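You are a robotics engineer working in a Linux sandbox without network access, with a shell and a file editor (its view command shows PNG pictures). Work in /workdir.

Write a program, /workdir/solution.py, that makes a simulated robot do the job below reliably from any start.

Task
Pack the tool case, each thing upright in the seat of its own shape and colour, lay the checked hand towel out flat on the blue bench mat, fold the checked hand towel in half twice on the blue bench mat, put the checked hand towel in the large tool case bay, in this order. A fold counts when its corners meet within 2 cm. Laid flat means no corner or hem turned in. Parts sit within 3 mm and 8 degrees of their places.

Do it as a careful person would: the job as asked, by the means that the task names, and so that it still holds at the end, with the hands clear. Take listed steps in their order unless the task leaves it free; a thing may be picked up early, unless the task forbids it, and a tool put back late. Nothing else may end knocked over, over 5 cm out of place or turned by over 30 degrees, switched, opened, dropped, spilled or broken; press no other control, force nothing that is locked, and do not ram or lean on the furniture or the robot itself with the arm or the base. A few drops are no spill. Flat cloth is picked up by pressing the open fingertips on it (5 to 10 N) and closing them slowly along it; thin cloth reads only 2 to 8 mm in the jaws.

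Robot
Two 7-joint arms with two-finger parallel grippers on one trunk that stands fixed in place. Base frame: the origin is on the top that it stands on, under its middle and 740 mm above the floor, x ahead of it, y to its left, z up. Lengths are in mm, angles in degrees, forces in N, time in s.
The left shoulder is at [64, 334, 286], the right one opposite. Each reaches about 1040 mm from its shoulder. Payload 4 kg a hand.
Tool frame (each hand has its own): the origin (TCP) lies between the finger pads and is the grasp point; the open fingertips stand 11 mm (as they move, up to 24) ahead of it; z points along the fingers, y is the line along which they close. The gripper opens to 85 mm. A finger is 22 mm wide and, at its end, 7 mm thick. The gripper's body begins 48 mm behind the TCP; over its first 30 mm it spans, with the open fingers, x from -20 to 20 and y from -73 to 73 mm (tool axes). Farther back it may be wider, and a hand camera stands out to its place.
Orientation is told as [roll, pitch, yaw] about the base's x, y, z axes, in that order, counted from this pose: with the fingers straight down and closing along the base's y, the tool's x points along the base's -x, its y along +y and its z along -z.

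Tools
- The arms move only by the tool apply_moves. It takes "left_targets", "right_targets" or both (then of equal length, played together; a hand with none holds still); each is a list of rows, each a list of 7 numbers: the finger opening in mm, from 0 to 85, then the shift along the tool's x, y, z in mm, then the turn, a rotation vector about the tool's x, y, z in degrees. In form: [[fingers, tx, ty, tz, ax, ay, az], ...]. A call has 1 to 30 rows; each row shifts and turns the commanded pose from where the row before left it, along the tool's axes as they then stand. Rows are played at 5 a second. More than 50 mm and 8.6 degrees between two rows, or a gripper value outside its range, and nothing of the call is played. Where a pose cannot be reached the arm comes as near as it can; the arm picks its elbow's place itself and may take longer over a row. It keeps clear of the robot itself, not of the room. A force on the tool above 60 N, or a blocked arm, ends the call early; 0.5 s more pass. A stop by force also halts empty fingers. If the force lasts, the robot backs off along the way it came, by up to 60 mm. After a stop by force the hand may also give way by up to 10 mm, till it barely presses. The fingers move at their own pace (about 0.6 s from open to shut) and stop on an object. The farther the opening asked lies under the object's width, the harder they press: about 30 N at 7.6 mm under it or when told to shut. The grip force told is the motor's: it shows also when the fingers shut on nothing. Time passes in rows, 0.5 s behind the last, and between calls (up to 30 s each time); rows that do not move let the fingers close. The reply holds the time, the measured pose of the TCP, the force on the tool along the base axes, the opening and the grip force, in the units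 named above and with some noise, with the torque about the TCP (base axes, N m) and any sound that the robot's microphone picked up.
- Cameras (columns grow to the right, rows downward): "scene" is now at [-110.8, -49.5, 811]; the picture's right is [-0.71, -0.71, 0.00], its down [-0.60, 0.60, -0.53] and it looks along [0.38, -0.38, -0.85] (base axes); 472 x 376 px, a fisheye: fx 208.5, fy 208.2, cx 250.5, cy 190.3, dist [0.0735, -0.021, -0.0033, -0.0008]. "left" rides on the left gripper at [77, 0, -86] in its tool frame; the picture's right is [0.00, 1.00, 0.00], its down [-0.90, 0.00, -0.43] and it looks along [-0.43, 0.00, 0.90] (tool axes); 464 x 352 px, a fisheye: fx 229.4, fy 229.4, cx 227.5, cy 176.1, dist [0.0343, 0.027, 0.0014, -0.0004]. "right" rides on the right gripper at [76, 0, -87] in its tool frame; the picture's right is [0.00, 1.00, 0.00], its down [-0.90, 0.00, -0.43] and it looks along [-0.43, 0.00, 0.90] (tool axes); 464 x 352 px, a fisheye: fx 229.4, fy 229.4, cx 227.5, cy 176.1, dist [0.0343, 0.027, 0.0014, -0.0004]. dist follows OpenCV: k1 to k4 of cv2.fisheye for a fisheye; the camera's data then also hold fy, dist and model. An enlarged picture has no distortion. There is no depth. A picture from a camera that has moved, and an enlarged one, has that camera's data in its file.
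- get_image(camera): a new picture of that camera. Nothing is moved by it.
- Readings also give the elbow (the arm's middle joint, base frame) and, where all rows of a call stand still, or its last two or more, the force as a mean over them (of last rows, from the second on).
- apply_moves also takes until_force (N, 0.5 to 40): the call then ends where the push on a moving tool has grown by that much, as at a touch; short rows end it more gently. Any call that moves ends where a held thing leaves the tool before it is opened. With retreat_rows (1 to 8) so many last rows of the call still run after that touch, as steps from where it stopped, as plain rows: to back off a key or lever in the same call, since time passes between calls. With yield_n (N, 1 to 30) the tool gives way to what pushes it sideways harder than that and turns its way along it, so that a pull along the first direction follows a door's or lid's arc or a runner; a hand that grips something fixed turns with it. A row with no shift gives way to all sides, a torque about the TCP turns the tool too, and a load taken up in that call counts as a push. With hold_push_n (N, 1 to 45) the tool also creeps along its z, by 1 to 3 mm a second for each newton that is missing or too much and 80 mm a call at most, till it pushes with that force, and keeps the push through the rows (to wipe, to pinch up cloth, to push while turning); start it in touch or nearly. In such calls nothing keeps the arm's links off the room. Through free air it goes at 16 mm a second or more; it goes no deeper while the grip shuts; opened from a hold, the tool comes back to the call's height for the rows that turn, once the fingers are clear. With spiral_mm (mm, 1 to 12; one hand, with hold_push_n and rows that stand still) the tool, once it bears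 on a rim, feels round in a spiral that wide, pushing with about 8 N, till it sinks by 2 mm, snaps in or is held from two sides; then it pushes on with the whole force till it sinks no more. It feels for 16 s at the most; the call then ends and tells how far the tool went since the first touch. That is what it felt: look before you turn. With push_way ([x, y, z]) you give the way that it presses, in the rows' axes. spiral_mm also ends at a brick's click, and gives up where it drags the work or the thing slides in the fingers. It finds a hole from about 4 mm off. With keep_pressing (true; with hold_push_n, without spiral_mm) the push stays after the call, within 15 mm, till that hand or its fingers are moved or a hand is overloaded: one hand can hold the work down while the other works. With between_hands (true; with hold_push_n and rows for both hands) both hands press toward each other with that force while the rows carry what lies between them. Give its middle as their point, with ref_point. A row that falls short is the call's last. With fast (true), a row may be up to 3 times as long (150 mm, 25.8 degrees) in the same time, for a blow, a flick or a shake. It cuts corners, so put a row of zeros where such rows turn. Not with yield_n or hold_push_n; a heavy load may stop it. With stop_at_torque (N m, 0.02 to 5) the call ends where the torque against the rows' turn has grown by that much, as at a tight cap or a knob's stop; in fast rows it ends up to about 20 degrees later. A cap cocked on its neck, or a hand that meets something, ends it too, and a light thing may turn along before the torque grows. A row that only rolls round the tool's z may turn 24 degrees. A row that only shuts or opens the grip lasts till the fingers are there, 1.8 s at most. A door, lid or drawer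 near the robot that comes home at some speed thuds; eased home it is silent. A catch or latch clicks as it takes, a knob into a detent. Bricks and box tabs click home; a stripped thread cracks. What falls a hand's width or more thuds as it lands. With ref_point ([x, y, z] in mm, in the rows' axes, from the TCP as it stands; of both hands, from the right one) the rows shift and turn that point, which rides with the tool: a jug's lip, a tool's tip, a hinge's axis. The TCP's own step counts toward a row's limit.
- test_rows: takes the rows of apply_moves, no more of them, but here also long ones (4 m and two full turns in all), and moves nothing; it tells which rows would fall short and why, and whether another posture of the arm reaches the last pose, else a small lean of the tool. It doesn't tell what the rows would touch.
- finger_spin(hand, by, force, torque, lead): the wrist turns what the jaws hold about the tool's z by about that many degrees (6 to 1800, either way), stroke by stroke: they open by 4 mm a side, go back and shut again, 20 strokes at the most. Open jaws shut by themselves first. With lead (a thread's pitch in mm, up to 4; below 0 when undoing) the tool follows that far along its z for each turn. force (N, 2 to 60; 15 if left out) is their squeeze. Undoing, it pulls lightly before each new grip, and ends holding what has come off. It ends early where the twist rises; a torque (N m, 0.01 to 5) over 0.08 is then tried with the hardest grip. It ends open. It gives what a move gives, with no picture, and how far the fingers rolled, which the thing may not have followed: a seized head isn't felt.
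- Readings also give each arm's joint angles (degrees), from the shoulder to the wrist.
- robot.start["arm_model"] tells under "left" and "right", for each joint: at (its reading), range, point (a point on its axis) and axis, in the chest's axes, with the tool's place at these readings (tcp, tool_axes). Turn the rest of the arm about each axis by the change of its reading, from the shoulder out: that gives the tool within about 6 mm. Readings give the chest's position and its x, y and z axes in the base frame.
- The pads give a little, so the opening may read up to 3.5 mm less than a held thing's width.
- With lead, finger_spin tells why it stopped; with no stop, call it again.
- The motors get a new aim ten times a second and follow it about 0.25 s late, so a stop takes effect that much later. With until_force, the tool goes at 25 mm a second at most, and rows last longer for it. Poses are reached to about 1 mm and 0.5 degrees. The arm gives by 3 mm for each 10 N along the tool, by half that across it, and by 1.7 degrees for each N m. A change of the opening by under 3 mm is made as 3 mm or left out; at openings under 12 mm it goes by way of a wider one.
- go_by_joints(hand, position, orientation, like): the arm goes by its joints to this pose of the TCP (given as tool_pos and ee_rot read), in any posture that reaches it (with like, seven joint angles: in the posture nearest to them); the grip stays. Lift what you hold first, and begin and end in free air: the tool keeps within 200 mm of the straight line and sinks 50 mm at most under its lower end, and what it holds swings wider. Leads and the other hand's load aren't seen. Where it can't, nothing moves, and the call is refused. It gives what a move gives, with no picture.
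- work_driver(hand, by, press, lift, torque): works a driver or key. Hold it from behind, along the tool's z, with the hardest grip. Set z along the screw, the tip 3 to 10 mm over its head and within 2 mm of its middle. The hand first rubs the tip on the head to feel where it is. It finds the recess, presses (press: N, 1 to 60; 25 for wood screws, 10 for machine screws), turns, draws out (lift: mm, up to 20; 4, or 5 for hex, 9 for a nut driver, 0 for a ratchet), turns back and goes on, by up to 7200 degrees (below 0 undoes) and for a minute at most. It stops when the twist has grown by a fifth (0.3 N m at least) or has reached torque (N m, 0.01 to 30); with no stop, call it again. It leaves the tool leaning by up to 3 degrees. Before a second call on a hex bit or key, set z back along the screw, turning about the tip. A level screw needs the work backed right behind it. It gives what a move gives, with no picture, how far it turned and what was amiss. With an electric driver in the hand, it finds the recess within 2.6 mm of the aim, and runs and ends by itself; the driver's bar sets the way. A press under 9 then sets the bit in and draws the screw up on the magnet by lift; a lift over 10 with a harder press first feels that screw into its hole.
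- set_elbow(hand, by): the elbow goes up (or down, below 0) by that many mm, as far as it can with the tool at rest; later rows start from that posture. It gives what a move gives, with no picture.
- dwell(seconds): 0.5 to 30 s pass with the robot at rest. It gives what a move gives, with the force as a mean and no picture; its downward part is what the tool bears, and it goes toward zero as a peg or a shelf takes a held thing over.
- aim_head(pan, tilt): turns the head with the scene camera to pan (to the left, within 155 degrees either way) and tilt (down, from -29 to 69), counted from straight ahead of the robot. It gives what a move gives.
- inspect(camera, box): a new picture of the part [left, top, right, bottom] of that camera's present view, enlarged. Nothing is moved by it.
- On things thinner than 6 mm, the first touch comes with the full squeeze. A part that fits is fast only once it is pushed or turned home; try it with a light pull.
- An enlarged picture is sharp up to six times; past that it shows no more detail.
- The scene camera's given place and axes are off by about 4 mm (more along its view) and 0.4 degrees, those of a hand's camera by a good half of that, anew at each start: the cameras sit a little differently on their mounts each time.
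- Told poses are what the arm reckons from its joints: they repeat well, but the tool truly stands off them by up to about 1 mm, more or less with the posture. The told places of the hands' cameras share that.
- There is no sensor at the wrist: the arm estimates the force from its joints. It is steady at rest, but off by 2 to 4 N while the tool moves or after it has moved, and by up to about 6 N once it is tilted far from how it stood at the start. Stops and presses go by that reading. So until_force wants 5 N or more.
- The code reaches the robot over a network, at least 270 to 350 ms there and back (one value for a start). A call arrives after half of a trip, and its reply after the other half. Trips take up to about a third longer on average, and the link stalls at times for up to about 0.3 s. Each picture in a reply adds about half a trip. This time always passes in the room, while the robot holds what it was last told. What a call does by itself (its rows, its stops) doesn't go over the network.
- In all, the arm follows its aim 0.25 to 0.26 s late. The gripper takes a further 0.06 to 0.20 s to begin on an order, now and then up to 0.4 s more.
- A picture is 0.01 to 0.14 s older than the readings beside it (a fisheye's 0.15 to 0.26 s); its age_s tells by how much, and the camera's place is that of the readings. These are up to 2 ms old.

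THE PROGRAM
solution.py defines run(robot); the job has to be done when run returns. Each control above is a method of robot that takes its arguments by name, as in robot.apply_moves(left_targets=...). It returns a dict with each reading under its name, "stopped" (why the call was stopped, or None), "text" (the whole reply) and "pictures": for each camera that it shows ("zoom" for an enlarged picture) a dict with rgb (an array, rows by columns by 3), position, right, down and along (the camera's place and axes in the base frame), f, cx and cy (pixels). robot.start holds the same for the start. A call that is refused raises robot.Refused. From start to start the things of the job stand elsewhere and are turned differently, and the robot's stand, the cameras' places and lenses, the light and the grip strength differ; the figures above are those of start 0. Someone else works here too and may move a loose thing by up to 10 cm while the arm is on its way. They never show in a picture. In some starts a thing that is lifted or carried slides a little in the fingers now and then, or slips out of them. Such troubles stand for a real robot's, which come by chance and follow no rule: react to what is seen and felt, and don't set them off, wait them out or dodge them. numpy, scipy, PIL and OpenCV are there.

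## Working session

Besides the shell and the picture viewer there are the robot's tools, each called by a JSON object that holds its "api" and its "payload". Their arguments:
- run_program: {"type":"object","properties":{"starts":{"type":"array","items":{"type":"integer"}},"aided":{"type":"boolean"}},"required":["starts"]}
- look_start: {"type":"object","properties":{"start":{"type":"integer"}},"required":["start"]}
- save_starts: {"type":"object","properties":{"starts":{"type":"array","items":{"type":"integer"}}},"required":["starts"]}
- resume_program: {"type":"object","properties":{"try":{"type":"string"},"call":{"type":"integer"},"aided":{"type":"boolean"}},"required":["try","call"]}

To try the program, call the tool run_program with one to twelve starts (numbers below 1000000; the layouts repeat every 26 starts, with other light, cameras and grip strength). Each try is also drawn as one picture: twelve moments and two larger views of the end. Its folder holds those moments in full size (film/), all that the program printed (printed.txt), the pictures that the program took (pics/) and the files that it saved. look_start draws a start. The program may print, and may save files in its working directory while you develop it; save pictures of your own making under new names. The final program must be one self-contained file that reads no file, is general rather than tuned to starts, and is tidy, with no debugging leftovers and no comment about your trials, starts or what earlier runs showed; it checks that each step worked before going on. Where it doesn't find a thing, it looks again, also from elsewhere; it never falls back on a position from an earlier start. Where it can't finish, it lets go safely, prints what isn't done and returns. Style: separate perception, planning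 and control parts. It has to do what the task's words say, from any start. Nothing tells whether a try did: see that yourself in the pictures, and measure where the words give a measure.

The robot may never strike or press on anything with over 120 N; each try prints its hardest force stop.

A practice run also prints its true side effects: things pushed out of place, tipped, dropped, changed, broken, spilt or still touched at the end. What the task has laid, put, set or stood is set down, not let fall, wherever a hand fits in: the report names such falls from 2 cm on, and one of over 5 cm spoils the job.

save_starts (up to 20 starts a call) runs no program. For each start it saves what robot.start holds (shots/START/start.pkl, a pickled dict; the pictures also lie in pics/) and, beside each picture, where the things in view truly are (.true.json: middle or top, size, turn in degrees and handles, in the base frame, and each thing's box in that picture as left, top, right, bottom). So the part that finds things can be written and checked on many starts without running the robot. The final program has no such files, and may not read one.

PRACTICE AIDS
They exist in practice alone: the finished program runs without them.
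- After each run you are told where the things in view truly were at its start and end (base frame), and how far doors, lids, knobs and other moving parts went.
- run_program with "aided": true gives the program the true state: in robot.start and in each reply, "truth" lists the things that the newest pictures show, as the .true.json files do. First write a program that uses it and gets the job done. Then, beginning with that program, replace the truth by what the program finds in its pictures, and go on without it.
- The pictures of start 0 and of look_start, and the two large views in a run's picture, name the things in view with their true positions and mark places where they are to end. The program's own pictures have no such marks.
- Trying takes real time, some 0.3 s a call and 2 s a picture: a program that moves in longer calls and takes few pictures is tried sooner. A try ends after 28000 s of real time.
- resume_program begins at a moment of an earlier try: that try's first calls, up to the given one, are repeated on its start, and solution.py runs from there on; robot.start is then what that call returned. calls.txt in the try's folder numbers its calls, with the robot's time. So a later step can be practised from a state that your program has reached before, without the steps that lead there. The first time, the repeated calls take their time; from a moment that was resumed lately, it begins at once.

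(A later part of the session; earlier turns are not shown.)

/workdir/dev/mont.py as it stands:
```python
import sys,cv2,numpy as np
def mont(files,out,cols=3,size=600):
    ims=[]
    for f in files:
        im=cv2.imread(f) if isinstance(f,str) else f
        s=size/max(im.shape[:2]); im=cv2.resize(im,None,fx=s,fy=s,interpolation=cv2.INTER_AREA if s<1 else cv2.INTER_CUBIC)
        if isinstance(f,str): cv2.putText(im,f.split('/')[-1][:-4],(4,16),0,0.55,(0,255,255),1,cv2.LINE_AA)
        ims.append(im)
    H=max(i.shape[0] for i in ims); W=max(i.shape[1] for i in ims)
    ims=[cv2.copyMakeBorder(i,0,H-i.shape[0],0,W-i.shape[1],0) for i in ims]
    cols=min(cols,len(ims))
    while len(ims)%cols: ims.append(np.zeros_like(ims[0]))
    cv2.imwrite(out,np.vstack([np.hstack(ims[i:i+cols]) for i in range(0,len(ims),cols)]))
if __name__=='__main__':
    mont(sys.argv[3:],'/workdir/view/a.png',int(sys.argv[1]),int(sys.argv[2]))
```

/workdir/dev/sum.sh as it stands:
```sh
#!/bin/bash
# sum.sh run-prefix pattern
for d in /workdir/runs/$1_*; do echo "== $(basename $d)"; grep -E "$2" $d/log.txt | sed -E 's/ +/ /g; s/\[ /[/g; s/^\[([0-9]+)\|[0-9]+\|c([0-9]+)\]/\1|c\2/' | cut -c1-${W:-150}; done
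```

{"api": "resume_program", "payload": {"try": "054_start2", "call": 167, "aided": true}}

```text
start 2: the program ran to its end; ended at 320 s after 31 calls; force stops 0; side effects: none; picture: runs/059_start2/film.png
truly, at the start (base frame, mm): solder reel middle [227.0, -470.0, 15.0], turned -146.0 degrees; signal finder middle [272.0, -550.0, 17.0], turned 72.0 degrees; flux tin middle [182.0, -400.0, 11.0], turned -103.0 degrees; aerial splitter middle [335.0, -629.0, 14.0], turned -76.0 degrees; fuse carton middle [445.0, -650.0, 12.0], turned -127.0 degrees; tape roll middle [431.0, -732.0, 10.0], turned -99.0 degrees; meter battery middle [526.0, -777.0, 9.0], turned -133.0 degrees; power adaptor middle [566.0, -833.0, 23.0], turned -47.0 degrees; checked hand towel middle [669.0, -272.0, 19.0], its own corners [[649.0, -323.0, 1.0], [561.0, -227.0, 2.0], [594.0, -211.0, 1.0], [771.0, -286.0, 1.0]], 21% lying open; blue bench mat top [332.0, -269.0, 3.0], turned -45.0 degrees; large tool case bay top [552.0, -530.0, 5.0], turned -45.0 degrees
truly, at the end (base frame, mm): solder reel middle [227.0, -470.0, 15.0], turned -146.0 degrees; signal finder middle [272.0, -550.0, 17.0], turned 72.0 degrees; flux tin middle [182.0, -400.0, 11.0], turned -103.0 degrees; aerial splitter middle [335.0, -629.0, 14.0], turned -76.0 degrees; fuse carton middle [445.0, -650.0, 12.0], turned -127.0 degrees; tape roll middle [431.0, -732.0, 10.0], turned -99.0 degrees; meter battery middle [526.0, -777.0, 9.0], turned -133.0 degrees; power adaptor middle [566.0, -833.0, 23.0], turned -47.0 degrees; checked hand towel middle [524.0, -538.0, 18.0], its own corners [[478.0, -489.0, 54.0], [459.0, -503.0, 57.0], [480.0, -521.0, 9.0], [465.0, -530.0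, 11.0]], 23% lying open; blue bench mat top [332.0, -269.0, 3.0], turned -45.0 degrees; large tool case bay top [552.0, -530.0, 5.0], turned -45.0 degrees; tool case middle [605.0, -583.0, 18.0], turned -45.0 degrees
```

{"api": "resume_program", "payload": {"try": "054_start2", "call": 167, "aided": true}}

```text
start 2: the program ran to its end; ended at 320 s after 31 calls; force stops 0; side effects: none; picture: runs/060_start2/film.png
truly, at the start (base frame, mm): solder reel middle [227.0, -470.0, 15.0], turned -146.0 degrees; signal finder middle [272.0, -550.0, 17.0], turned 72.0 degrees; flux tin middle [182.0, -400.0, 11.0], turned -103.0 degrees; aerial splitter middle [335.0, -629.0, 14.0], turned -76.0 degrees; fuse carton middle [445.0, -650.0, 12.0], turned -127.0 degrees; tape roll middle [431.0, -732.0, 10.0], turned -99.0 degrees; meter battery middle [526.0, -777.0, 9.0], turned -133.0 degrees; power adaptor middle [566.0, -833.0, 23.0], turned -47.0 degrees; checked hand towel middle [669.0, -272.0, 19.0], its own corners [[649.0, -323.0, 1.0], [561.0, -227.0, 2.0], [594.0, -211.0, 1.0], [771.0, -286.0, 1.0]], 21% lying open; blue bench mat top [332.0, -269.0, 3.0], turned -45.0 degrees; large tool case bay top [552.0, -530.0, 5.0], turned -45.0 degrees
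truly, at the end (base frame, mm): solder reel middle [227.0, -470.0, 15.0], turned -146.0 degrees; signal finder middle [272.0, -550.0, 17.0], turned 72.0 degrees; flux tin middle [182.0, -400.0, 11.0], turned -103.0 degrees; aerial splitter middle [335.0, -629.0, 14.0], turned -76.0 degrees; fuse carton middle [445.0, -650.0, 12.0], turned -127.0 degrees; tape roll middle [431.0, -732.0, 10.0], turned -99.0 degrees; meter battery middle [526.0, -777.0, 9.0], turned -133.0 degrees; power adaptor middle [566.0, -833.0, 23.0], turned -47.0 degrees; checked hand towel middle [546.0, -538.0, 16.0], its own corners [[461.0, -505.0, 8.0], [456.0, -520.0, 16.0], [476.0, -544.0, 10.0], [482.0, -526.0, 19.0]], 25% lying open; blue bench mat top [332.0, -269.0, 3.0], turned -45.0 degrees; large tool case bay top [552.0, -530.0, 5.0], turned -45.0 degrees; tool case middle [605.0, -583.0, 18.0], turned -45.0 degrees
```

```bash
cd /workdir && for r in 058 059 060; do W=150 dev/sum.sh $r 'CORNERS|PINCHED|Error|Trouble|short'; done; python3 dev/mont.py 5 300 $(for r in 058 059 060; do ls runs/$r*/pics/*zoom.png | tail -5; done)
```

```text
== 058_start2
291|c14 PINCHED [13.5] [22.9]
293|c16 CORNERS shut [[327, 203, 4], [319, 199, 4], [322, 199, 12], [322, 197, 14]] gap3 13 gap2 9 open 0.22 top 33.0
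296|c19 CORNERS bay up [[329, 202, 4], [319, 199, 4], [322, 191, 78], [313, 192, 98]] gap3 22 gap2 10 open 0.09 top 219.0
302|c21 CORNERS bay over [[639, 1, 31], [622, -63, 37], [699, -76, 50], [699, -100, 62]] gap3 67 gap2 67 open 0.16 top 185.0
309|c24 CORNERS bay down [[649, 4, 21], [632, -64, 29], [706, -47, 43], [701, -31, 40]] gap3 66 gap2 63 open 0.21 top 58.0
319|c30 CORNERS bay [[648, 5, 23], [632, -64, 32], [704, -49, 42], [700, -34, 38]] gap3 66 gap2 65 open 0.24 top 57.0
== 059_start2
292|c14 PINCHED [6.0] [14.7]
294|c16 CORNERS shut [[325, 202, 4], [316, 199, 4], [307, 198, 14], [307, 195, 16]] gap3 23 gap2 20 open 0.2 top 36.0
297|c19 CORNERS bay up [[326, 202, 4], [317, 199, 4], [318, 194, 73], [312, 193, 84]] gap3 70 gap2 11 open 0.09 top 209.0
304|c21 CORNERS bay over [[665, -6, 57], [663, -31, 57], [704, -62, 29], [699, -82, 44]] gap3 63 gap2 62 open 0.13 top 171.0
310|c24 CORNERS bay down [[684, -8, 54], [682, -31, 57], [707, -30, 9], [702, -49, 12]] gap3 62 gap2 45 open 0.2 top 57.0
319|c30 CORNERS bay [[684, -8, 54], [680, -31, 57], [708, -29, 9], [704, -46, 11]] gap3 61 gap2 43 open 0.23 top 57.0
== 060_start2
292|c14 PINCHED [10.5] [22.9]
293|c16 CORNERS shut [[328, 204, 4], [319, 199, 4], [329, 200, 10], [330, 198, 12]] gap3 13 gap2 11 open 0.22 top 34.0
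297|c19 CORNERS bay up [[331, 202, 4], [320, 199, 4], [329, 186, 78], [324, 180, 90]] gap3 14 gap2 12 open 0.09 top 229.0
303|c21 CORNERS bay over [[684, -29, 6], [689, -42, 12], [726, -60, 33], [725, -74, 51]] gap3 62 gap2 53 open 0.11 top 193.0
309|c24 CORNERS bay down [[683, -31, 8], [690, -45, 16], [721, -48, 10], [713, -33, 20]] gap3 42 gap2 42 open 0.23 top 58.0
319|c30 CORNERS bay [[683, -31, 8], [690, -45, 16], [721, -48, 10], [713, -31, 19]] gap3 42 gap2 42 open 0.25 top 58.0
```

View /workdir/view/a.png

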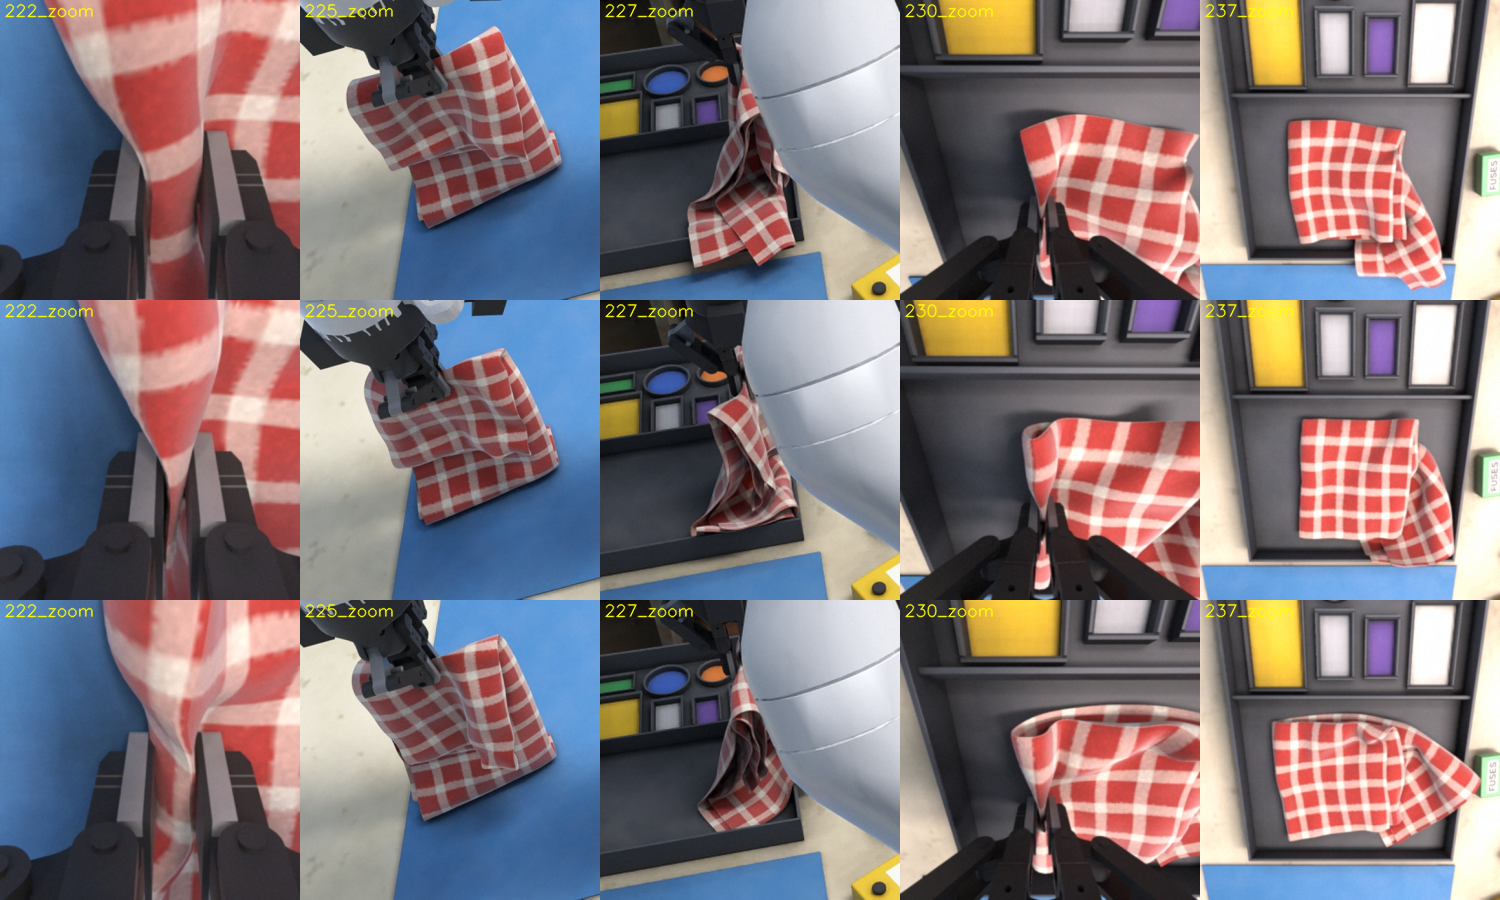

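```bash
cd /workdir; wc -l src/*.py dev/*.py; cat src/a_base.py
```

```text
   176 src/a_base.py
   192 src/b_see.py
   240 src/c_things.py
   131 src/d_towel_see.py
   176 src/e_plan.py
    69 src/f_towel_plan.py
   151 src/g_control.py
   307 src/h_pack.py
   161 src/i_towel.py
     6 dev/ed.py
    99 dev/harness.py
    16 dev/lib.py
    15 dev/mont.py
     8 dev/oview.py
    12 dev/sheet.py
    10 dev/t1.py
    10 dev/t10.py
    24 dev/t2.py
    15 dev/t3.py
     5 dev/t4.py
     5 dev/t5.py
    20 dev/t6.py
    17 dev/t7.py
    13 dev/t8.py
    16 dev/t9.py
    19 dev/tail_flat.py
     4 dev/tail_pack.py
   202 dev/tail_x.py
    14 dev/towel_trace.py
    16 dev/tv.py
    20 dev/tw.py
    28 dev/util.py
     7 dev/x1.py
   195 dev/xfold.py
   101 dev/xlib.py
  2500 total
"""Pack the tool case, then spread, fold and stow the checked hand towel.

All work is done in a bench frame that is found from the blue mat: it shares the
base frame's origin and z, and its first axis runs along the mat toward the case.
Lengths are in mm, angles in degrees, forces in N.
"""
from contextlib import suppress
from dataclasses import dataclass, replace
from functools import cached_property, lru_cache
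from itertools import permutations

import cv2
import numpy as np
from scipy.ndimage import gaussian_filter1d, minimum_filter1d
from scipy.optimize import least_squares
from scipy.spatial.transform import Rotation


# =============================================================================
# The things of the job, and plain geometry
# =============================================================================

@dataclass(frozen=True)
class Kind:
    """A part: its footprint, its heights and how it and its seat look."""
    name: str
    length: float
    width: float
    body: float          # height of the body that the fingers can hold
    height: float        # height with knob, posts or prongs
    coloured_from: float  # the part shows its own colour from this height up
    hue: float = None    # None for white and grey things
    spread: float = 13   # how far the hue strays with the light
    round: bool = False
    posts: bool = False  # gold posts on top


KINDS = (
    Kind("meter battery", 46, 26, 17, 17, 0, hue=268, spread=24),
    Kind("tape roll", 50, 50, 19, 19, 0, hue=230, round=True),
    Kind("flux tin", 38, 38, 22, 22, 16, hue=30, spread=14, round=True),
    Kind("fuse carton", 46, 26, 24, 24, 0, hue=128, spread=36),
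    Kind("aerial splitter", 52, 30, 18, 28, 17, posts=True),
    Kind("solder reel", 28, 28, 30, 30, 28, hue=359, spread=16, round=True),
    Kind("signal finder", 82, 52, 28, 34, 0, hue=53, spread=15),
    Kind("power adaptor", 68, 40, 30, 46, 29),
)

MAT = Kind("bench mat", 456, 336, 3, 3, 0, hue=209)
CASE = Kind("tool case", 330, 250, 36, 36, 0)
CASE_FLOOR, CASE_WALL, BAY_LENGTH = 5.0, 5.0, 172.0
RIM_TOP, RIM_PLAY = 15.0, 1.5


def unit(angle):
    angle = np.radians(angle)
    return np.stack([np.cos(angle), np.sin(angle)], -1)


def heading(vector):
    return np.degrees(np.arctan2(vector[..., 1], vector[..., 0]))


def wrap(angle, period=360.0):
    return (angle + period / 2) % period - period / 2


def turned(points, angle):
    """Points in the plane, turned about the origin; both arguments broadcast."""
    c, s = np.cos(np.radians(angle)), np.sin(np.radians(angle))
    x, y = points[..., 0], points[..., 1]
    return np.stack([c * x - s * y, s * x + c * y], -1)


def norm(vectors):
    return np.linalg.norm(vectors, axis=-1)


def at_height(points, z):
    points = np.asarray(points, float)
    return np.concatenate([points, np.broadcast_to(z, points.shape[:-1])[..., None]], -1)


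def about_z(angle):
    return Rotation.from_euler("z", angle, degrees=True).as_matrix()


@dataclass(eq=False)
class Placed:
    """Where a part or its seat is: middle, direction of its length, height of its foot."""
    kind: Kind
    at: np.ndarray
    yaw: float = 0.0
    foot: float = 0.0
    score: float = 0.0

    def outward(self, points):
        """From the thing's own axes to the bench's."""
        return self.at + turned(np.asarray(points, float), self.yaw)

    def inward(self, points):
        return turned(points - self.at, -self.yaw)

    def beyond(self, points):
        """How far points in the plane lie outside the footprint; below 0 inside."""
        local = self.inward(points)
        if self.kind.round:
            return norm(local) - self.kind.length / 2
        over = np.abs(local) - np.array([self.kind.length, self.kind.width]) / 2
        return norm(np.maximum(over, 0)) + np.minimum(over.max(-1), 0)


def outline(kind, count=64):
    """Points round a part's footprint, with their outward normals."""
    if kind.round:
        normals = unit(np.arange(count) * 360.0 / count)
        return normals * kind.length / 2, normals
    half = np.array([kind.length, kind.width]) / 2
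    points, normals = [], []
    for axis in (0, 1):
        share = half[1 - axis] / half.sum()
        along = np.linspace(-1, 1, max(4, round(count * share / 2))) * (half[1 - axis] - 3)
        for sign in (-1, 1):
            normal = np.eye(2)[axis] * sign
            points.append(normal * half + np.outer(along, np.eye(2)[1 - axis]))
            normals.append(np.tile(normal, (len(along), 1)))
    return np.vstack(points), np.vstack(normals)


@dataclass(frozen=True, eq=False)
class Pose:
    """A hand's pose and opening.

    psi is the way that the hand's camera looks; it is not wrapped, so it also tells how
    far the wrist is wound. lean is the way and the angle of the fingers off straight down.
    """
    at: np.ndarray
    psi: float
    lean: np.ndarray = (0.0, 0.0)
    grip: float = 85.0

    @staticmethod
    def of(vector):
        return Pose(vector[:3], vector[3], vector[4:6], vector[6])

    def vector(self):
        return np.array([*self.at, self.psi, *self.lean, self.grip], float)

    def axes(self):
        tilt = Rotation.from_rotvec([self.lean[1], -self.lean[0], 0], degrees=True).as_matrix()
        return tilt @ about_z(self.psi) @ FINGERS_DOWN

    def but(self, z=None, **changes):
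        pose = replace(self, **changes)
        return pose if z is None else replace(pose, at=at_height(pose.at[:2], z))

    def shifted(self, x=0.0, y=0.0, z=0.0):
        return self.but(at=np.add(self.at, [x, y, z]))

    def backed(self, distance):
        return self.but(at=self.at - distance * self.axes()[:, 2])

    def carried(self, source, target, turn):
        """The pose that takes what is held from one foot point to another, upright."""
        return self.but(at=target + about_z(turn) @ (self.at - source), psi=self.psi + turn,
                        lean=turned(np.asarray(self.lean, float), turn))


HANDS = ("left", "right")
FINGERS_DOWN = np.diag([-1.0, 1.0, -1.0])
HAND_CAMERA = np.array([75.7, 0.0, -86.2])


def tip_reach(opening):
    """How far the fingertips stand ahead of the TCP: they swing forward as they close."""
    return 11 + 0.93 * (np.sqrt(57.15 ** 2 - (opening / 2 - 5) ** 2) - 43.1)
```

```bash
cd /workdir; cat src/d_towel_see.py src/f_towel_plan.py
```

```text
# =============================================================================
# Perception: the towel
# =============================================================================

TOWEL_LENGTH, TOWEL_WIDTH, STRIPE = 393.0, 271.0, 8.0
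TOWEL_DIAGONAL = float(np.hypot(TOWEL_LENGTH, TOWEL_WIDTH))


def redness(rgb):
    return np.log(rgb[..., 0] + 12) - np.log(rgb[..., 1] + 12)


def towel_mask(plan, mat):
    """The largest patch of red checks, with the pale stripes between and beside them."""
    rgb = plan.blur(plan.rgb, 0.6 * plan.step)
    red = plan.opened((hue_likeness(rgb, 0, 17, 0.4) > 0.5) & plan.seen, 3)
    near = cv2.dilate(red.astype(np.uint8), plan.disc(2 * STRIPE + 4)) > 0
    pink = redness(rgb) > max(redness(plan.view.bench).item(), 0.0) + 0.1
    on_mat = (mat.beyond(plan.grid) < -4) & (chroma(rgb)[..., 0] > -0.2)
    mask = plan.closed(red | plan.opened(near & (pink | on_mat) & plan.seen, 4), 1.6 * STRIPE)
    patches = plan.blobs(mask, 1500)
    return plan.filled(patches[0]) if patches else None


@dataclass(eq=False)
class Tip:
    """A point of the towel's outline, the two sides that run from it, and how like hems they are."""
    at: np.ndarray
    sides: np.ndarray
    hems: np.ndarray

    @property
    def inward(self):
        return unit(heading(self.sides.sum(0)))

    @property
    def angle(self):
        return np.degrees(np.arccos(np.clip(self.sides[0] @ self.sides[1], -1, 1)))

    @property
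    def sure(self):
        """0 to 1: how likely this is a corner of the towel and not of a fold."""
        square = ramp(abs(self.angle - 88), 35, 12)
        return float(max(self.hems.min() * (0.6 + 0.4 * square), 0.45 * self.hems.max() * ramp(self.angle, 100, 65)))


class Cloth:
    """The towel as it is seen from above."""

    def __init__(self, plan, mask):
        self.plan, self.mask = plan, mask
        ring = plan.blobs(mask, 0)[0]
        ring = ring if cv2.contourArea(ring.astype(np.float32), True) > 0 else ring[::-1]
        ring = gaussian_filter1d(ring, 1.5 / plan.step, axis=0, mode="wrap")
        run = np.r_[0, np.cumsum(norm(np.diff(ring, axis=0)))]
        self.outline = np.stack([np.interp(np.arange(0, run[-1], 2.0), run, column) for column in ring.T], -1)
        self.middle = plan.grid[mask].mean(0)
        self.spread = area(self.outline) / (TOWEL_LENGTH * TOWEL_WIDTH)
        around = cv2.dilate(mask.astype(np.uint8), plan.disc(3 * plan.step)) > 0
        self.whole = plan.seen[around].all() and around[1:-1, 1:-1].sum() == around.sum()

    @staticmethod
    def find(view, middle, size, mat, z=8.0):
        plan = Plan(view, middle, size, z, float(np.clip(size / 500, 1.0, 3.0)))
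        mask = towel_mask(plan, mat)
        return None if mask is None else Cloth(plan, mask)

    def covers(self, points):
        return self.plan.sample(self.mask, points) > 0.5

    def corners(self, way):
        """The corners of an outline with four straight sides, anticlockwise; the first side runs about this way."""
        middle, _, _, yaw = rectangle(self.outline)
        yaw = heading(way) + wrap(yaw - heading(way), 90)
        lines = []
        for quarter in range(4):
            x, y = turned(self.outline - middle, -yaw - 90 * quarter).T
            side = self.outline[(np.abs(x) < 0.85 * x.max()) & (y < 0.6 * y.min())]
            lines.append(cv2.fitLine(side.astype(np.float32), cv2.DIST_L1, 0, 0.01, 0.01).reshape(2, 2))
        return np.array([point + way * np.linalg.solve(np.stack([way, -other_way], 1), other - point)[0]
                         for (way, point), (other_way, other) in zip(lines, np.roll(lines, 1, 0))], float)

    def lies_flat(self):
        """Whether the outline is the towel's full rectangle, with no corner or hem turned in."""
        middle, length, width, yaw = rectangle(self.outline)
        local = turned(self.outline - middle, -yaw)
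        corners = np.array([[-1, -1], [1, -1], [1, 1], [-1, 1]]) * [length / 2, width / 2]
        missing = max(norm(local - corner).min() for corner in corners)
        return self.spread > 0.94 and missing < 18 and length > TOWEL_LENGTH - 10 and width > TOWEL_WIDTH - 10

    def lies_on(self, mat):
        return mat.beyond(self.outline).max() < 0

    @cached_property
    def stripes(self):
        """The slope of the pattern at each cell; none at the outline."""
        plan = self.plan
        smooth = plan.blur(redness(plan.rgb), 1.3)
        inner = cv2.erode(self.mask.astype(np.uint8), plan.disc(7))
        return np.dstack(np.gradient(smooth)[::-1]) * inner[..., None]

    def runs_with_stripes(self, points, way):
        """0 to 1: whether the stripes at these points run this way, as they do beside a hem."""
        slopes = self.plan.sample(self.stripes, points).reshape(-1, 2)
        weight, off = norm(slopes) ** 2, wrap(heading(slopes) - heading(way) - 90, 180)
        return float(ramp(weight @ np.exp(-(off / 14) ** 2) / (weight.sum() + 1e-6), 0.1, 0.3))

    def hem_between(self, start, end, inward):
        """How much of the way between two points the stripes run along it."""
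        line = np.linspace(start, end, 120)
        band = line + np.arange(4.0, 34.0, 2.0)[:, None, None] * inward
        return np.mean([self.runs_with_stripes(part, end - start) for part in np.split(band, 6, axis=1)])

    @cached_property
    def tips(self):
        ring, count = self.outline, len(self.outline)
        back, ahead = np.roll(ring, 13, 0) - ring, np.roll(ring, -13, 0) - ring
        angle = (heading(back) - heading(ahead)) % 360
        tips = []
        for index in np.flatnonzero((angle < 132) & (angle == minimum_filter1d(angle, 17, mode="wrap"))):
            sides, hems = [], []
            for sign in (-1, 1):
                side = ring[(index + sign * np.arange(3, 22)) % count]
                way = unit(heading(side[-7:].mean(0) - side[:7].mean(0)))
                inside = side + np.arange(4.0, 28.0, 1.5)[:, None, None] * turned(way, 90 * sign)
                sides.append(way)
                hems.append(self.runs_with_stripes(inside, way))
            tips.append(Tip(ring[index], np.array(sides), np.array(hems)))
        return tips


# =============================================================================
# Planning: where to pinch the towel, and how to lay it
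# =============================================================================

PINCH_OPENING, PINCH_DEPTH = 40.0, 15.5
ALONG, ACROSS = np.eye(2)


@dataclass(eq=False)
class Pinch:
    """A place to gather the cloth, the way that the gathered ridge runs, and the tip that it goes by."""
    at: np.ndarray
    ridge: float
    tip: Tip = None
    opening: float = PINCH_OPENING


@dataclass(eq=False)
class Hold:
    """One or two pinches to hang the towel from; body is the way in which it lies from them."""
    name: str
    pinches: list
    body: np.ndarray
    drop: float
    worth: float


def corner_pinch(cloth, tip):
    """A pinch beside a corner, or across it where it is folded to a narrow point."""
    if tip.angle < 62:
        return Pinch(tip.at + 25 * tip.inward, heading(tip.inward), tip)
    along = tip.sides[np.argmax(tip.hems)]
    return hem_pinch(cloth, tip, along, turned(along, 90) * np.sign(tip.inward @ turned(along, 90)), 20)


def hem_pinch(cloth, tip, along, body, inset):
    """A pinch on a hem, this far from a tip, with the outer finger just off the cloth."""
    depths = np.arange(-25.0, 30.0)
    line = tip.at + inset * along + np.outer(depths, body)
    on = cloth.covers(line)
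    return Pinch(line[np.argmax(on) if on.any() else 25] + PINCH_DEPTH * body, heading(along), tip)


def holds(cloth):
    """The ways to pick the towel up that should open it further, the most promising first."""
    found = []
    for a, b in permutations(cloth.tips, 2):
        gap, way = norm(b.at - a.at), unit(heading(b.at - a.at))
        side = np.argmax(a.sides @ way)
        body = turned(way, 90) * np.sign(a.sides[1 - side] @ turned(way, 90))
        if -35 < gap - TOWEL_LENGTH < 18 and a.sides[side] @ way > 0.93 and a.sure >= b.sure:
            hem = cloth.hem_between(a.at, b.at, body)
            if a.sure * hem > 0.15:
                pinches = [hem_pinch(cloth, a, way, body, 20), hem_pinch(cloth, b, -way, body, 20)]
                found.append(Hold("long hem", pinches, body, TOWEL_WIDTH, 1.5 + a.sure + hem + b.sure))
        if gap > TOWEL_LENGTH + 22 and way[0] > 0:
            worth = 1.5 + ramp(gap, TOWEL_LENGTH, TOWEL_DIAGONAL) + (a.sure + b.sure) / 4
            found.append(Hold("diagonal", [corner_pinch(cloth, a), corner_pinch(cloth, b)], turned(way, -90), 230.0, worth))
    for tip in cloth.tips:
        worth = tip.sure + norm(tip.at - cloth.middle) / 500 + 0.2 * ramp(tip.angle, 120, 70)
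        found.append(Hold("corner", [corner_pinch(cloth, tip)], tip.inward, TOWEL_DIAGONAL - 20, worth))
    return sorted(found, key=lambda hold: -hold.worth)


def laying(end, trailing, drop, steps=4):
    """Poses that let hanging cloth down along a slope, so that it trails flat behind the hand."""
    return [end.shifted(*(trailing * share * (drop + 20)), share * drop) for share in np.linspace(1, 0, steps + 1)]
```

```bash
cd /workdir; cat src/g_control.py src/i_towel.py
```

```text
# =============================================================================
# Control: arms and cameras
# =============================================================================

class Trouble(Exception):
    """A step didn't work out."""


class Arms:
    """Moves the hands to poses in the bench frame, and takes their cameras' pictures."""

    def __init__(self, robot):
        self.robot, self.state = robot, robot.start
        self.grip = {hand: 85.0 for hand in HANDS}
        self.camera_error = {hand: np.zeros(6) for hand in HANDS}
        self.cameras = {}
        self.set_frame(0.0)

    def set_frame(self, yaw):
        self.frame = about_z(yaw)
        start = self.robot.start
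        chest = (np.array(start["chest position"]) @ self.frame, self.frame.T @ np.array(start["chest axes"]).T)
        self.reach = {hand: Reach(start["arm_model"][hand], *chest) for hand in HANDS}
        self.psi = {}

    def pose(self, hand):
        """The hand's measured pose, with the opening that it was last told."""
        turn = Rotation.from_euler("xyz", self.state[hand + "_ee_rot"], degrees=True).as_matrix()
        axes = self.frame.T @ turn @ FINGERS_DOWN
        lean = unit(heading(axes[:2, 2])) * np.degrees(np.arccos(np.clip(-axes[2, 2], -1, 1)))
        pose = Pose(np.array(self.state[hand + "_tool_pos"]) @ self.frame, 0.0, lean, self.grip[hand])
        spin = FINGERS_DOWN @ pose.axes().T @ axes @ FINGERS_DOWN
        pose = pose.but(psi=heading(spin[:2, 0]))
        if hand not in self.psi:
            return self.reach[hand].unwound(pose)
        return pose.but(psi=self.psi[hand] + wrap(pose.psi - self.psi[hand]))

    def width(self, hand):
        return self.state[hand + "_gripper_width"]

    def force(self, hand):
        return np.array(self.state[hand + "_contact_force"]) @ self.frame

    def _steps(self, paths, step, turn):
        """Waypoints cut into rows that both hands play together, each list led by the present pose."""
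        lines = {hand: [self.pose(hand).vector()] for hand in paths}
        for targets in zip(*paths.values()):
            changes = {hand: target.vector() - lines[hand][-1] for hand, target in zip(paths, targets)}
            count = max(max(norm(c[:3]) / step, (abs(c[3]) + norm(c[4:6])) / turn) for c in changes.values())
            count = max(1, int(np.ceil(count - 0.03)))
            for hand, change in changes.items():
                lines[hand] += list(lines[hand][-1] + np.outer(np.arange(1, count + 1) / count, change))
        return {hand: [Pose.of(vector) for vector in line] for hand, line in lines.items()}

    @staticmethod
    def _rows(poses):
        rows = []
        for before, after in zip(poses, poses[1:]):
            axes = before.axes()
            turn = Rotation.from_matrix(axes.T @ after.axes()).as_rotvec(degrees=True)
            rows.append([float(x) for x in (np.clip(after.grip, 0, 85), *((after.at - before.at) @ axes), *turn)])
        return rows

    def move(self, paths, step=45.0, **options):
        """Play each hand's list of poses; False if the move was stopped on the way."""
        lines = self._steps(paths, step, 8.0)
        count = len(next(iter(lines.values()))) - 1
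        for first in range(0, count, 30):
            chunk = {hand: line[first:first + 31] for hand, line in lines.items()}
            self.state = self.robot.apply_moves(
                **{hand + "_targets": self._rows(poses) for hand, poses in chunk.items()}, **options)
            for hand, poses in chunk.items():
                self.grip[hand], self.psi[hand] = poses[-1].grip, poses[len(poses) // 2].psi
            if self.state["stopped"]:
                return False
        return True

    def go(self, paths, step=45.0):
        """A move through free air."""
        if not self.move(paths, step):
            raise Trouble(f"a move was stopped: {self.state['stopped']}")

    def rest(self):
        self.state = self.robot.dwell(seconds=0.5)

    def settle(self, hand, pose):
        """Go to a pose, and once more if the hand comes to rest beside it."""
        for _ in range(3):
            self.go({hand: [pose]}, 25.0)
            now = self.pose(hand)
            if norm((now.at - pose.at)[:2]) < 0.8 and abs(now.psi - pose.psi) < 1:
                break

    def raise_elbow(self, hand):
        """Undo the sideways drift of the elbow that long ways leave behind."""
        if abs(self.state[hand + "_joint angles"][2]) > 25:
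            with suppress(self.robot.Refused):
                self.state = self.robot.set_elbow(hand=hand, by=150)

    def tuck_left_elbow(self):
        """Swing the left elbow toward the middle, away from the wall that it drifts to."""
        joints = list(self.state["left_joint angles"])
        if joints[2] < 3:
            joints[2] += 2.6 * (12 - joints[2])
            with suppress(self.robot.Refused):
                self.state = self.robot.go_by_joints(hand="left", position=self.state["left_tool_pos"],
                                                     orientation=self.state["left_ee_rot"], like=joints)

    def can(self, paths):
        lines = self._steps(paths, 400.0, 45.0)
        try:
            reply = self.robot.test_rows(**{hand + "_targets": self._rows(line) for hand, line in lines.items()})
        except self.robot.Refused:
            return False
        return "fall short" not in reply["text"]

    def _view(self, picture, camera):
        axes = self.frame.T @ np.array([picture["right"], picture["down"], picture["along"]], float).T
        if camera not in HANDS:
            return View(picture, np.array(picture["position"]) @ self.frame, axes)
        pose = self.pose(camera)
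        solids = [pose.at + solid @ pose.axes().T for solid in hand_solids(round(self.width(camera)))[:5]]
        view = View(picture, pose.at + pose.axes() @ HAND_CAMERA, axes, solids)
        return view.corrected(self.camera_error[camera])

    def wide_view(self, camera):
        self.rest()
        view = self._view(self.robot.get_image(camera=camera)["pictures"][camera], camera)
        if camera in HANDS:
            self.cameras[camera] = (view.picture, self.pose(camera).axes().T @ view.axes)
        return view

    def camera_at(self, hand, pose):
        """The hand's camera as it would stand at a pose."""
        if hand not in self.cameras:
            self.wide_view(hand)
        picture, axes = self.cameras[hand]
        return View(picture, pose.at + pose.axes() @ HAND_CAMERA, pose.axes() @ axes)

    def close_view(self, hand, middle, radius, z=0.0):
        """An enlarged picture of a circle on the bench."""
        camera = self.camera_at(hand, self.pose(hand))
        size = np.array(camera.picture["rgb"].shape[1::-1])
        pixels = np.clip(camera.pixels(at_height(middle + radius * unit(np.arange(0, 360, 30)), z)), 0, size)
        side = np.clip(np.ptp(pixels, axis=0).max(), 60, 320)
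        corner = np.clip((pixels.min(0) + pixels.max(0) - side) / 2, 0, size - side)
        box = [int(x) for x in (*corner, *(corner + side))]
        self.rest()
        return self._view(self.robot.inspect(camera=hand, box=box)["pictures"]["zoom"], hand)


# =============================================================================
# The job: spreading, folding and stowing the towel
# =============================================================================

class TowelHands:
    """Looks at the towel, pinches it and lets it go."""

    def __init__(self, bench):
        self.bench, self.arms = bench, bench.arms
        self.last = None
        self.far_side = bench.mat.at[1] + MAT.width / 2 + 150

    def find(self):
        """Find the towel in a wide picture, from over the mat or from beside it."""
        mat = self.bench.mat
        for offset in ((230, 200), (60, 100), (230, -100), (400, 200), (-100, 200)):
            if self.bench.go_to_look(mat.outward(offset), 350):
                cloth = Cloth.find(self.arms.wide_view("right"), mat.outward([100, 70]), 900, mat)
                if cloth and cloth.spread > 0.08:
                    return cloth.middle, 170.0
        raise Trouble("the towel is not to be seen")

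    def look(self, middle=None, radius=280.0):
        """The whole towel from above, with the hands out of the way."""
        self.bench.park("left")
        for _ in range(4):
            if middle is None:
                middle, radius = self.find()
            spot = np.minimum(middle, [np.inf, self.far_side - 110])
            cloth = None
            if self.bench.go_to_look(spot, 340, 270 if radius > 180 else 180):
                view = self.arms.close_view("right", middle, radius + 20)
                cloth = Cloth.find(view, middle, 2 * radius + 120, self.bench.mat)
            if cloth and cloth.whole:
                self.far_side = max(self.far_side, cloth.outline[:, 1].max() - 40)
                return cloth
            middle, radius = (cloth.middle, min(300.0, radius + 60)) if cloth else (None, None)
        raise Trouble("the towel can't be seen whole")

    def pinch_pose(self, pinch, flip=0):
        z = self.bench.foot_at(pinch.at) + tip_reach(pinch.opening) + 2
        return Pose(at_height(pinch.at, z), pinch.ridge + flip, grip=pinch.opening)

    def has_room(self, pose):
        points = pose.at + np.vstack(hand_solids(pose.grip)) @ pose.axes().T
        return max(points[:, 1].max(), pose.at[1] + 60) < self.far_side and clearance(pose, [self.bench.case.body]) > 3

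    def hover(self, poses):
        paths = {hand: [pose.but(z=110)] for hand, pose in poses.items()}
        self.arms.go(paths)
        self.arms.raise_elbow("right")
        if "left" in poses:
            self.arms.tuck_left_elbow()

    def correction(self, hand, tip):
        """How far a tip lies from where it was seen before, by a look from close by."""
        view = self.arms.close_view(hand, tip.at, 75)
        cloth = Cloth.find(view, tip.at, 200, self.bench.mat)
        shifts = [other.at - tip.at for other in cloth.tips if other.inward @ tip.inward > 0.7] if cloth else []
        shift = min(shifts, key=norm, default=None)
        if shift is not None and norm(shift) < 22:
            return shift
        if cloth and norm(cloth.outline - tip.at).min() < 12:
            return np.zeros(2)
        raise Trouble("it is not where it was")

    def pinch(self, poses):
        """Press the open fingertips on the cloth and close them along it."""
        arms = self.arms
        arms.go({hand: [pose.shifted(z=25)] for hand, pose in poses.items()})
        arms.move({hand: [pose] for hand, pose in poses.items()}, 5.0, until_force=10)
        rows = {hand: [arms.pose(hand)] * 4 + [arms.pose(hand).but(grip=0)] * 3 for hand in poses}
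        arms.move(rows, hold_push_n=7)
        self.still_holding(poses)

    def still_holding(self, hands):
        if any(self.arms.width(hand) < 1.5 for hand in hands):
            raise Trouble("the fingers hold no cloth")

    def release(self, hands):
        opened = {hand: self.arms.pose(hand).but(grip=PINCH_OPENING + 6) for hand in hands}
        self.arms.move({hand: [pose, pose.shifted(z=30), pose.but(z=max(pose.at[2] + 30, 110))]
                        for hand, pose in opened.items()}, 25.0)


class Spreader:
    """Opens the towel out by hanging it from its corners and laying it down again."""

    def __init__(self, hands):
        self.hands, self.bench, self.arms = hands, hands.bench, hands.arms

    def run(self):
        cloth = self.hands.look()
        for _ in range(6):
            if cloth.lies_flat() and cloth.lies_on(self.bench.mat):
                return cloth
            try:
                hold, poses, paths = self.plan(cloth)
                middle = self.carry_out(hold, poses, paths)
            except Trouble as trouble:
                print(f"towel: {trouble}")
                self.hands.release(HANDS)
                middle = cloth.middle
            cloth = self.hands.look(middle)
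        raise Trouble("it won't lie flat")

    def ends(self, hold, pinches):
        """Where the pinches are to be set down, and the way in which the towel then trails from them."""
        mat = self.bench.mat
        if len(pinches) == 1:
            return [mat.outward([-200, 50])], unit(28.0)
        span = pinches[1].at - pinches[0].at
        trailing = ACROSS * np.sign(hold.body @ turned(span, 90))
        row = 20 - (TOWEL_WIDTH / 2 - PINCH_DEPTH) if trailing[1] > 0 else hold.drop + 15
        return [mat.outward([side * norm(span) / 2, row]) for side in (-1, 1)], trailing

    def path(self, hand, pose, end, turn, trailing, drop):
        """From the pinch up till the towel hangs free, round to the slope, and down it."""
        held, reach = pose.but(grip=0), self.arms.reach[hand]
        last = held.but(at=at_height(end, MAT.height + tip_reach(0) + 4), psi=pose.psi + turn)
        slope = laying(last, trailing, drop)
        room = self.hands.far_side - 70
        slope = [p.but(at=np.minimum(p.at, [np.inf, room, np.inf])) for p in slope]
        rise = [held.shifted(z=40), held.but(at=(held.at + slope[0].at) / 2).but(z=0.75 * drop)]
        return [reach.eased(p, 15.0) for p in rise + slope]

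    def plan(self, cloth):
        """The most promising hold that the arms can make, with its poses and paths."""
        for hold in holds(cloth):
            pinches = sorted(hold.pinches, key=lambda pinch: pinch.at @ [1, -0.5])
            hold = replace(hold, pinches=pinches)
            ends, trailing = self.ends(hold, pinches)
            turn = wrap(heading(trailing) - heading(hold.body))
            poses, paths = {}, {}
            for hand, pinch, end in zip(HANDS[-len(pinches):], pinches, ends):
                reach, options = self.arms.reach[hand], []
                for flip in (0, 180):
                    pose = reach.unwound(self.hands.pinch_pose(pinch, flip))
                    path = self.path(hand, pose, end, turn, trailing, hold.drop)
                    cost = max(arm_cost(reach, pose), *(abs(reach.winding(p)) / 100 for p in path))
                    if cost < np.inf and self.hands.has_room(pose) and all(abs(reach.winding(p)) < 168 for p in path):
                        options.append((cost, pose, path))
                if options:
                    _, poses[hand], paths[hand] = min(options, key=lambda option: option[0])
            if len(poses) == len(pinches) and self.arms.can(
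                    {hand: [poses[hand].but(z=110), poses[hand]] + paths[hand] for hand in poses}):
                return hold, poses, paths
        raise Trouble("no hold on it is in reach")

    def carry_out(self, hold, poses, paths):
        hands = self.hands
        hands.hover(poses)
        shifts = {hand: hands.correction(hand, pinch.tip) for hand, pinch in zip(poses, hold.pinches)}
        hands.pinch({hand: pose.shifted(*shifts[hand]) for hand, pose in poses.items()})
        self.arms.go({hand: path[:3] for hand, path in paths.items()}, 35.0)
        hands.still_holding(poses)
        self.arms.go({hand: path[3:] for hand, path in paths.items()}, 28.0)
        hands.release(poses)
        return np.mean([pose.at[:2] for path in paths.values() for pose in path[2:]], 0)
```

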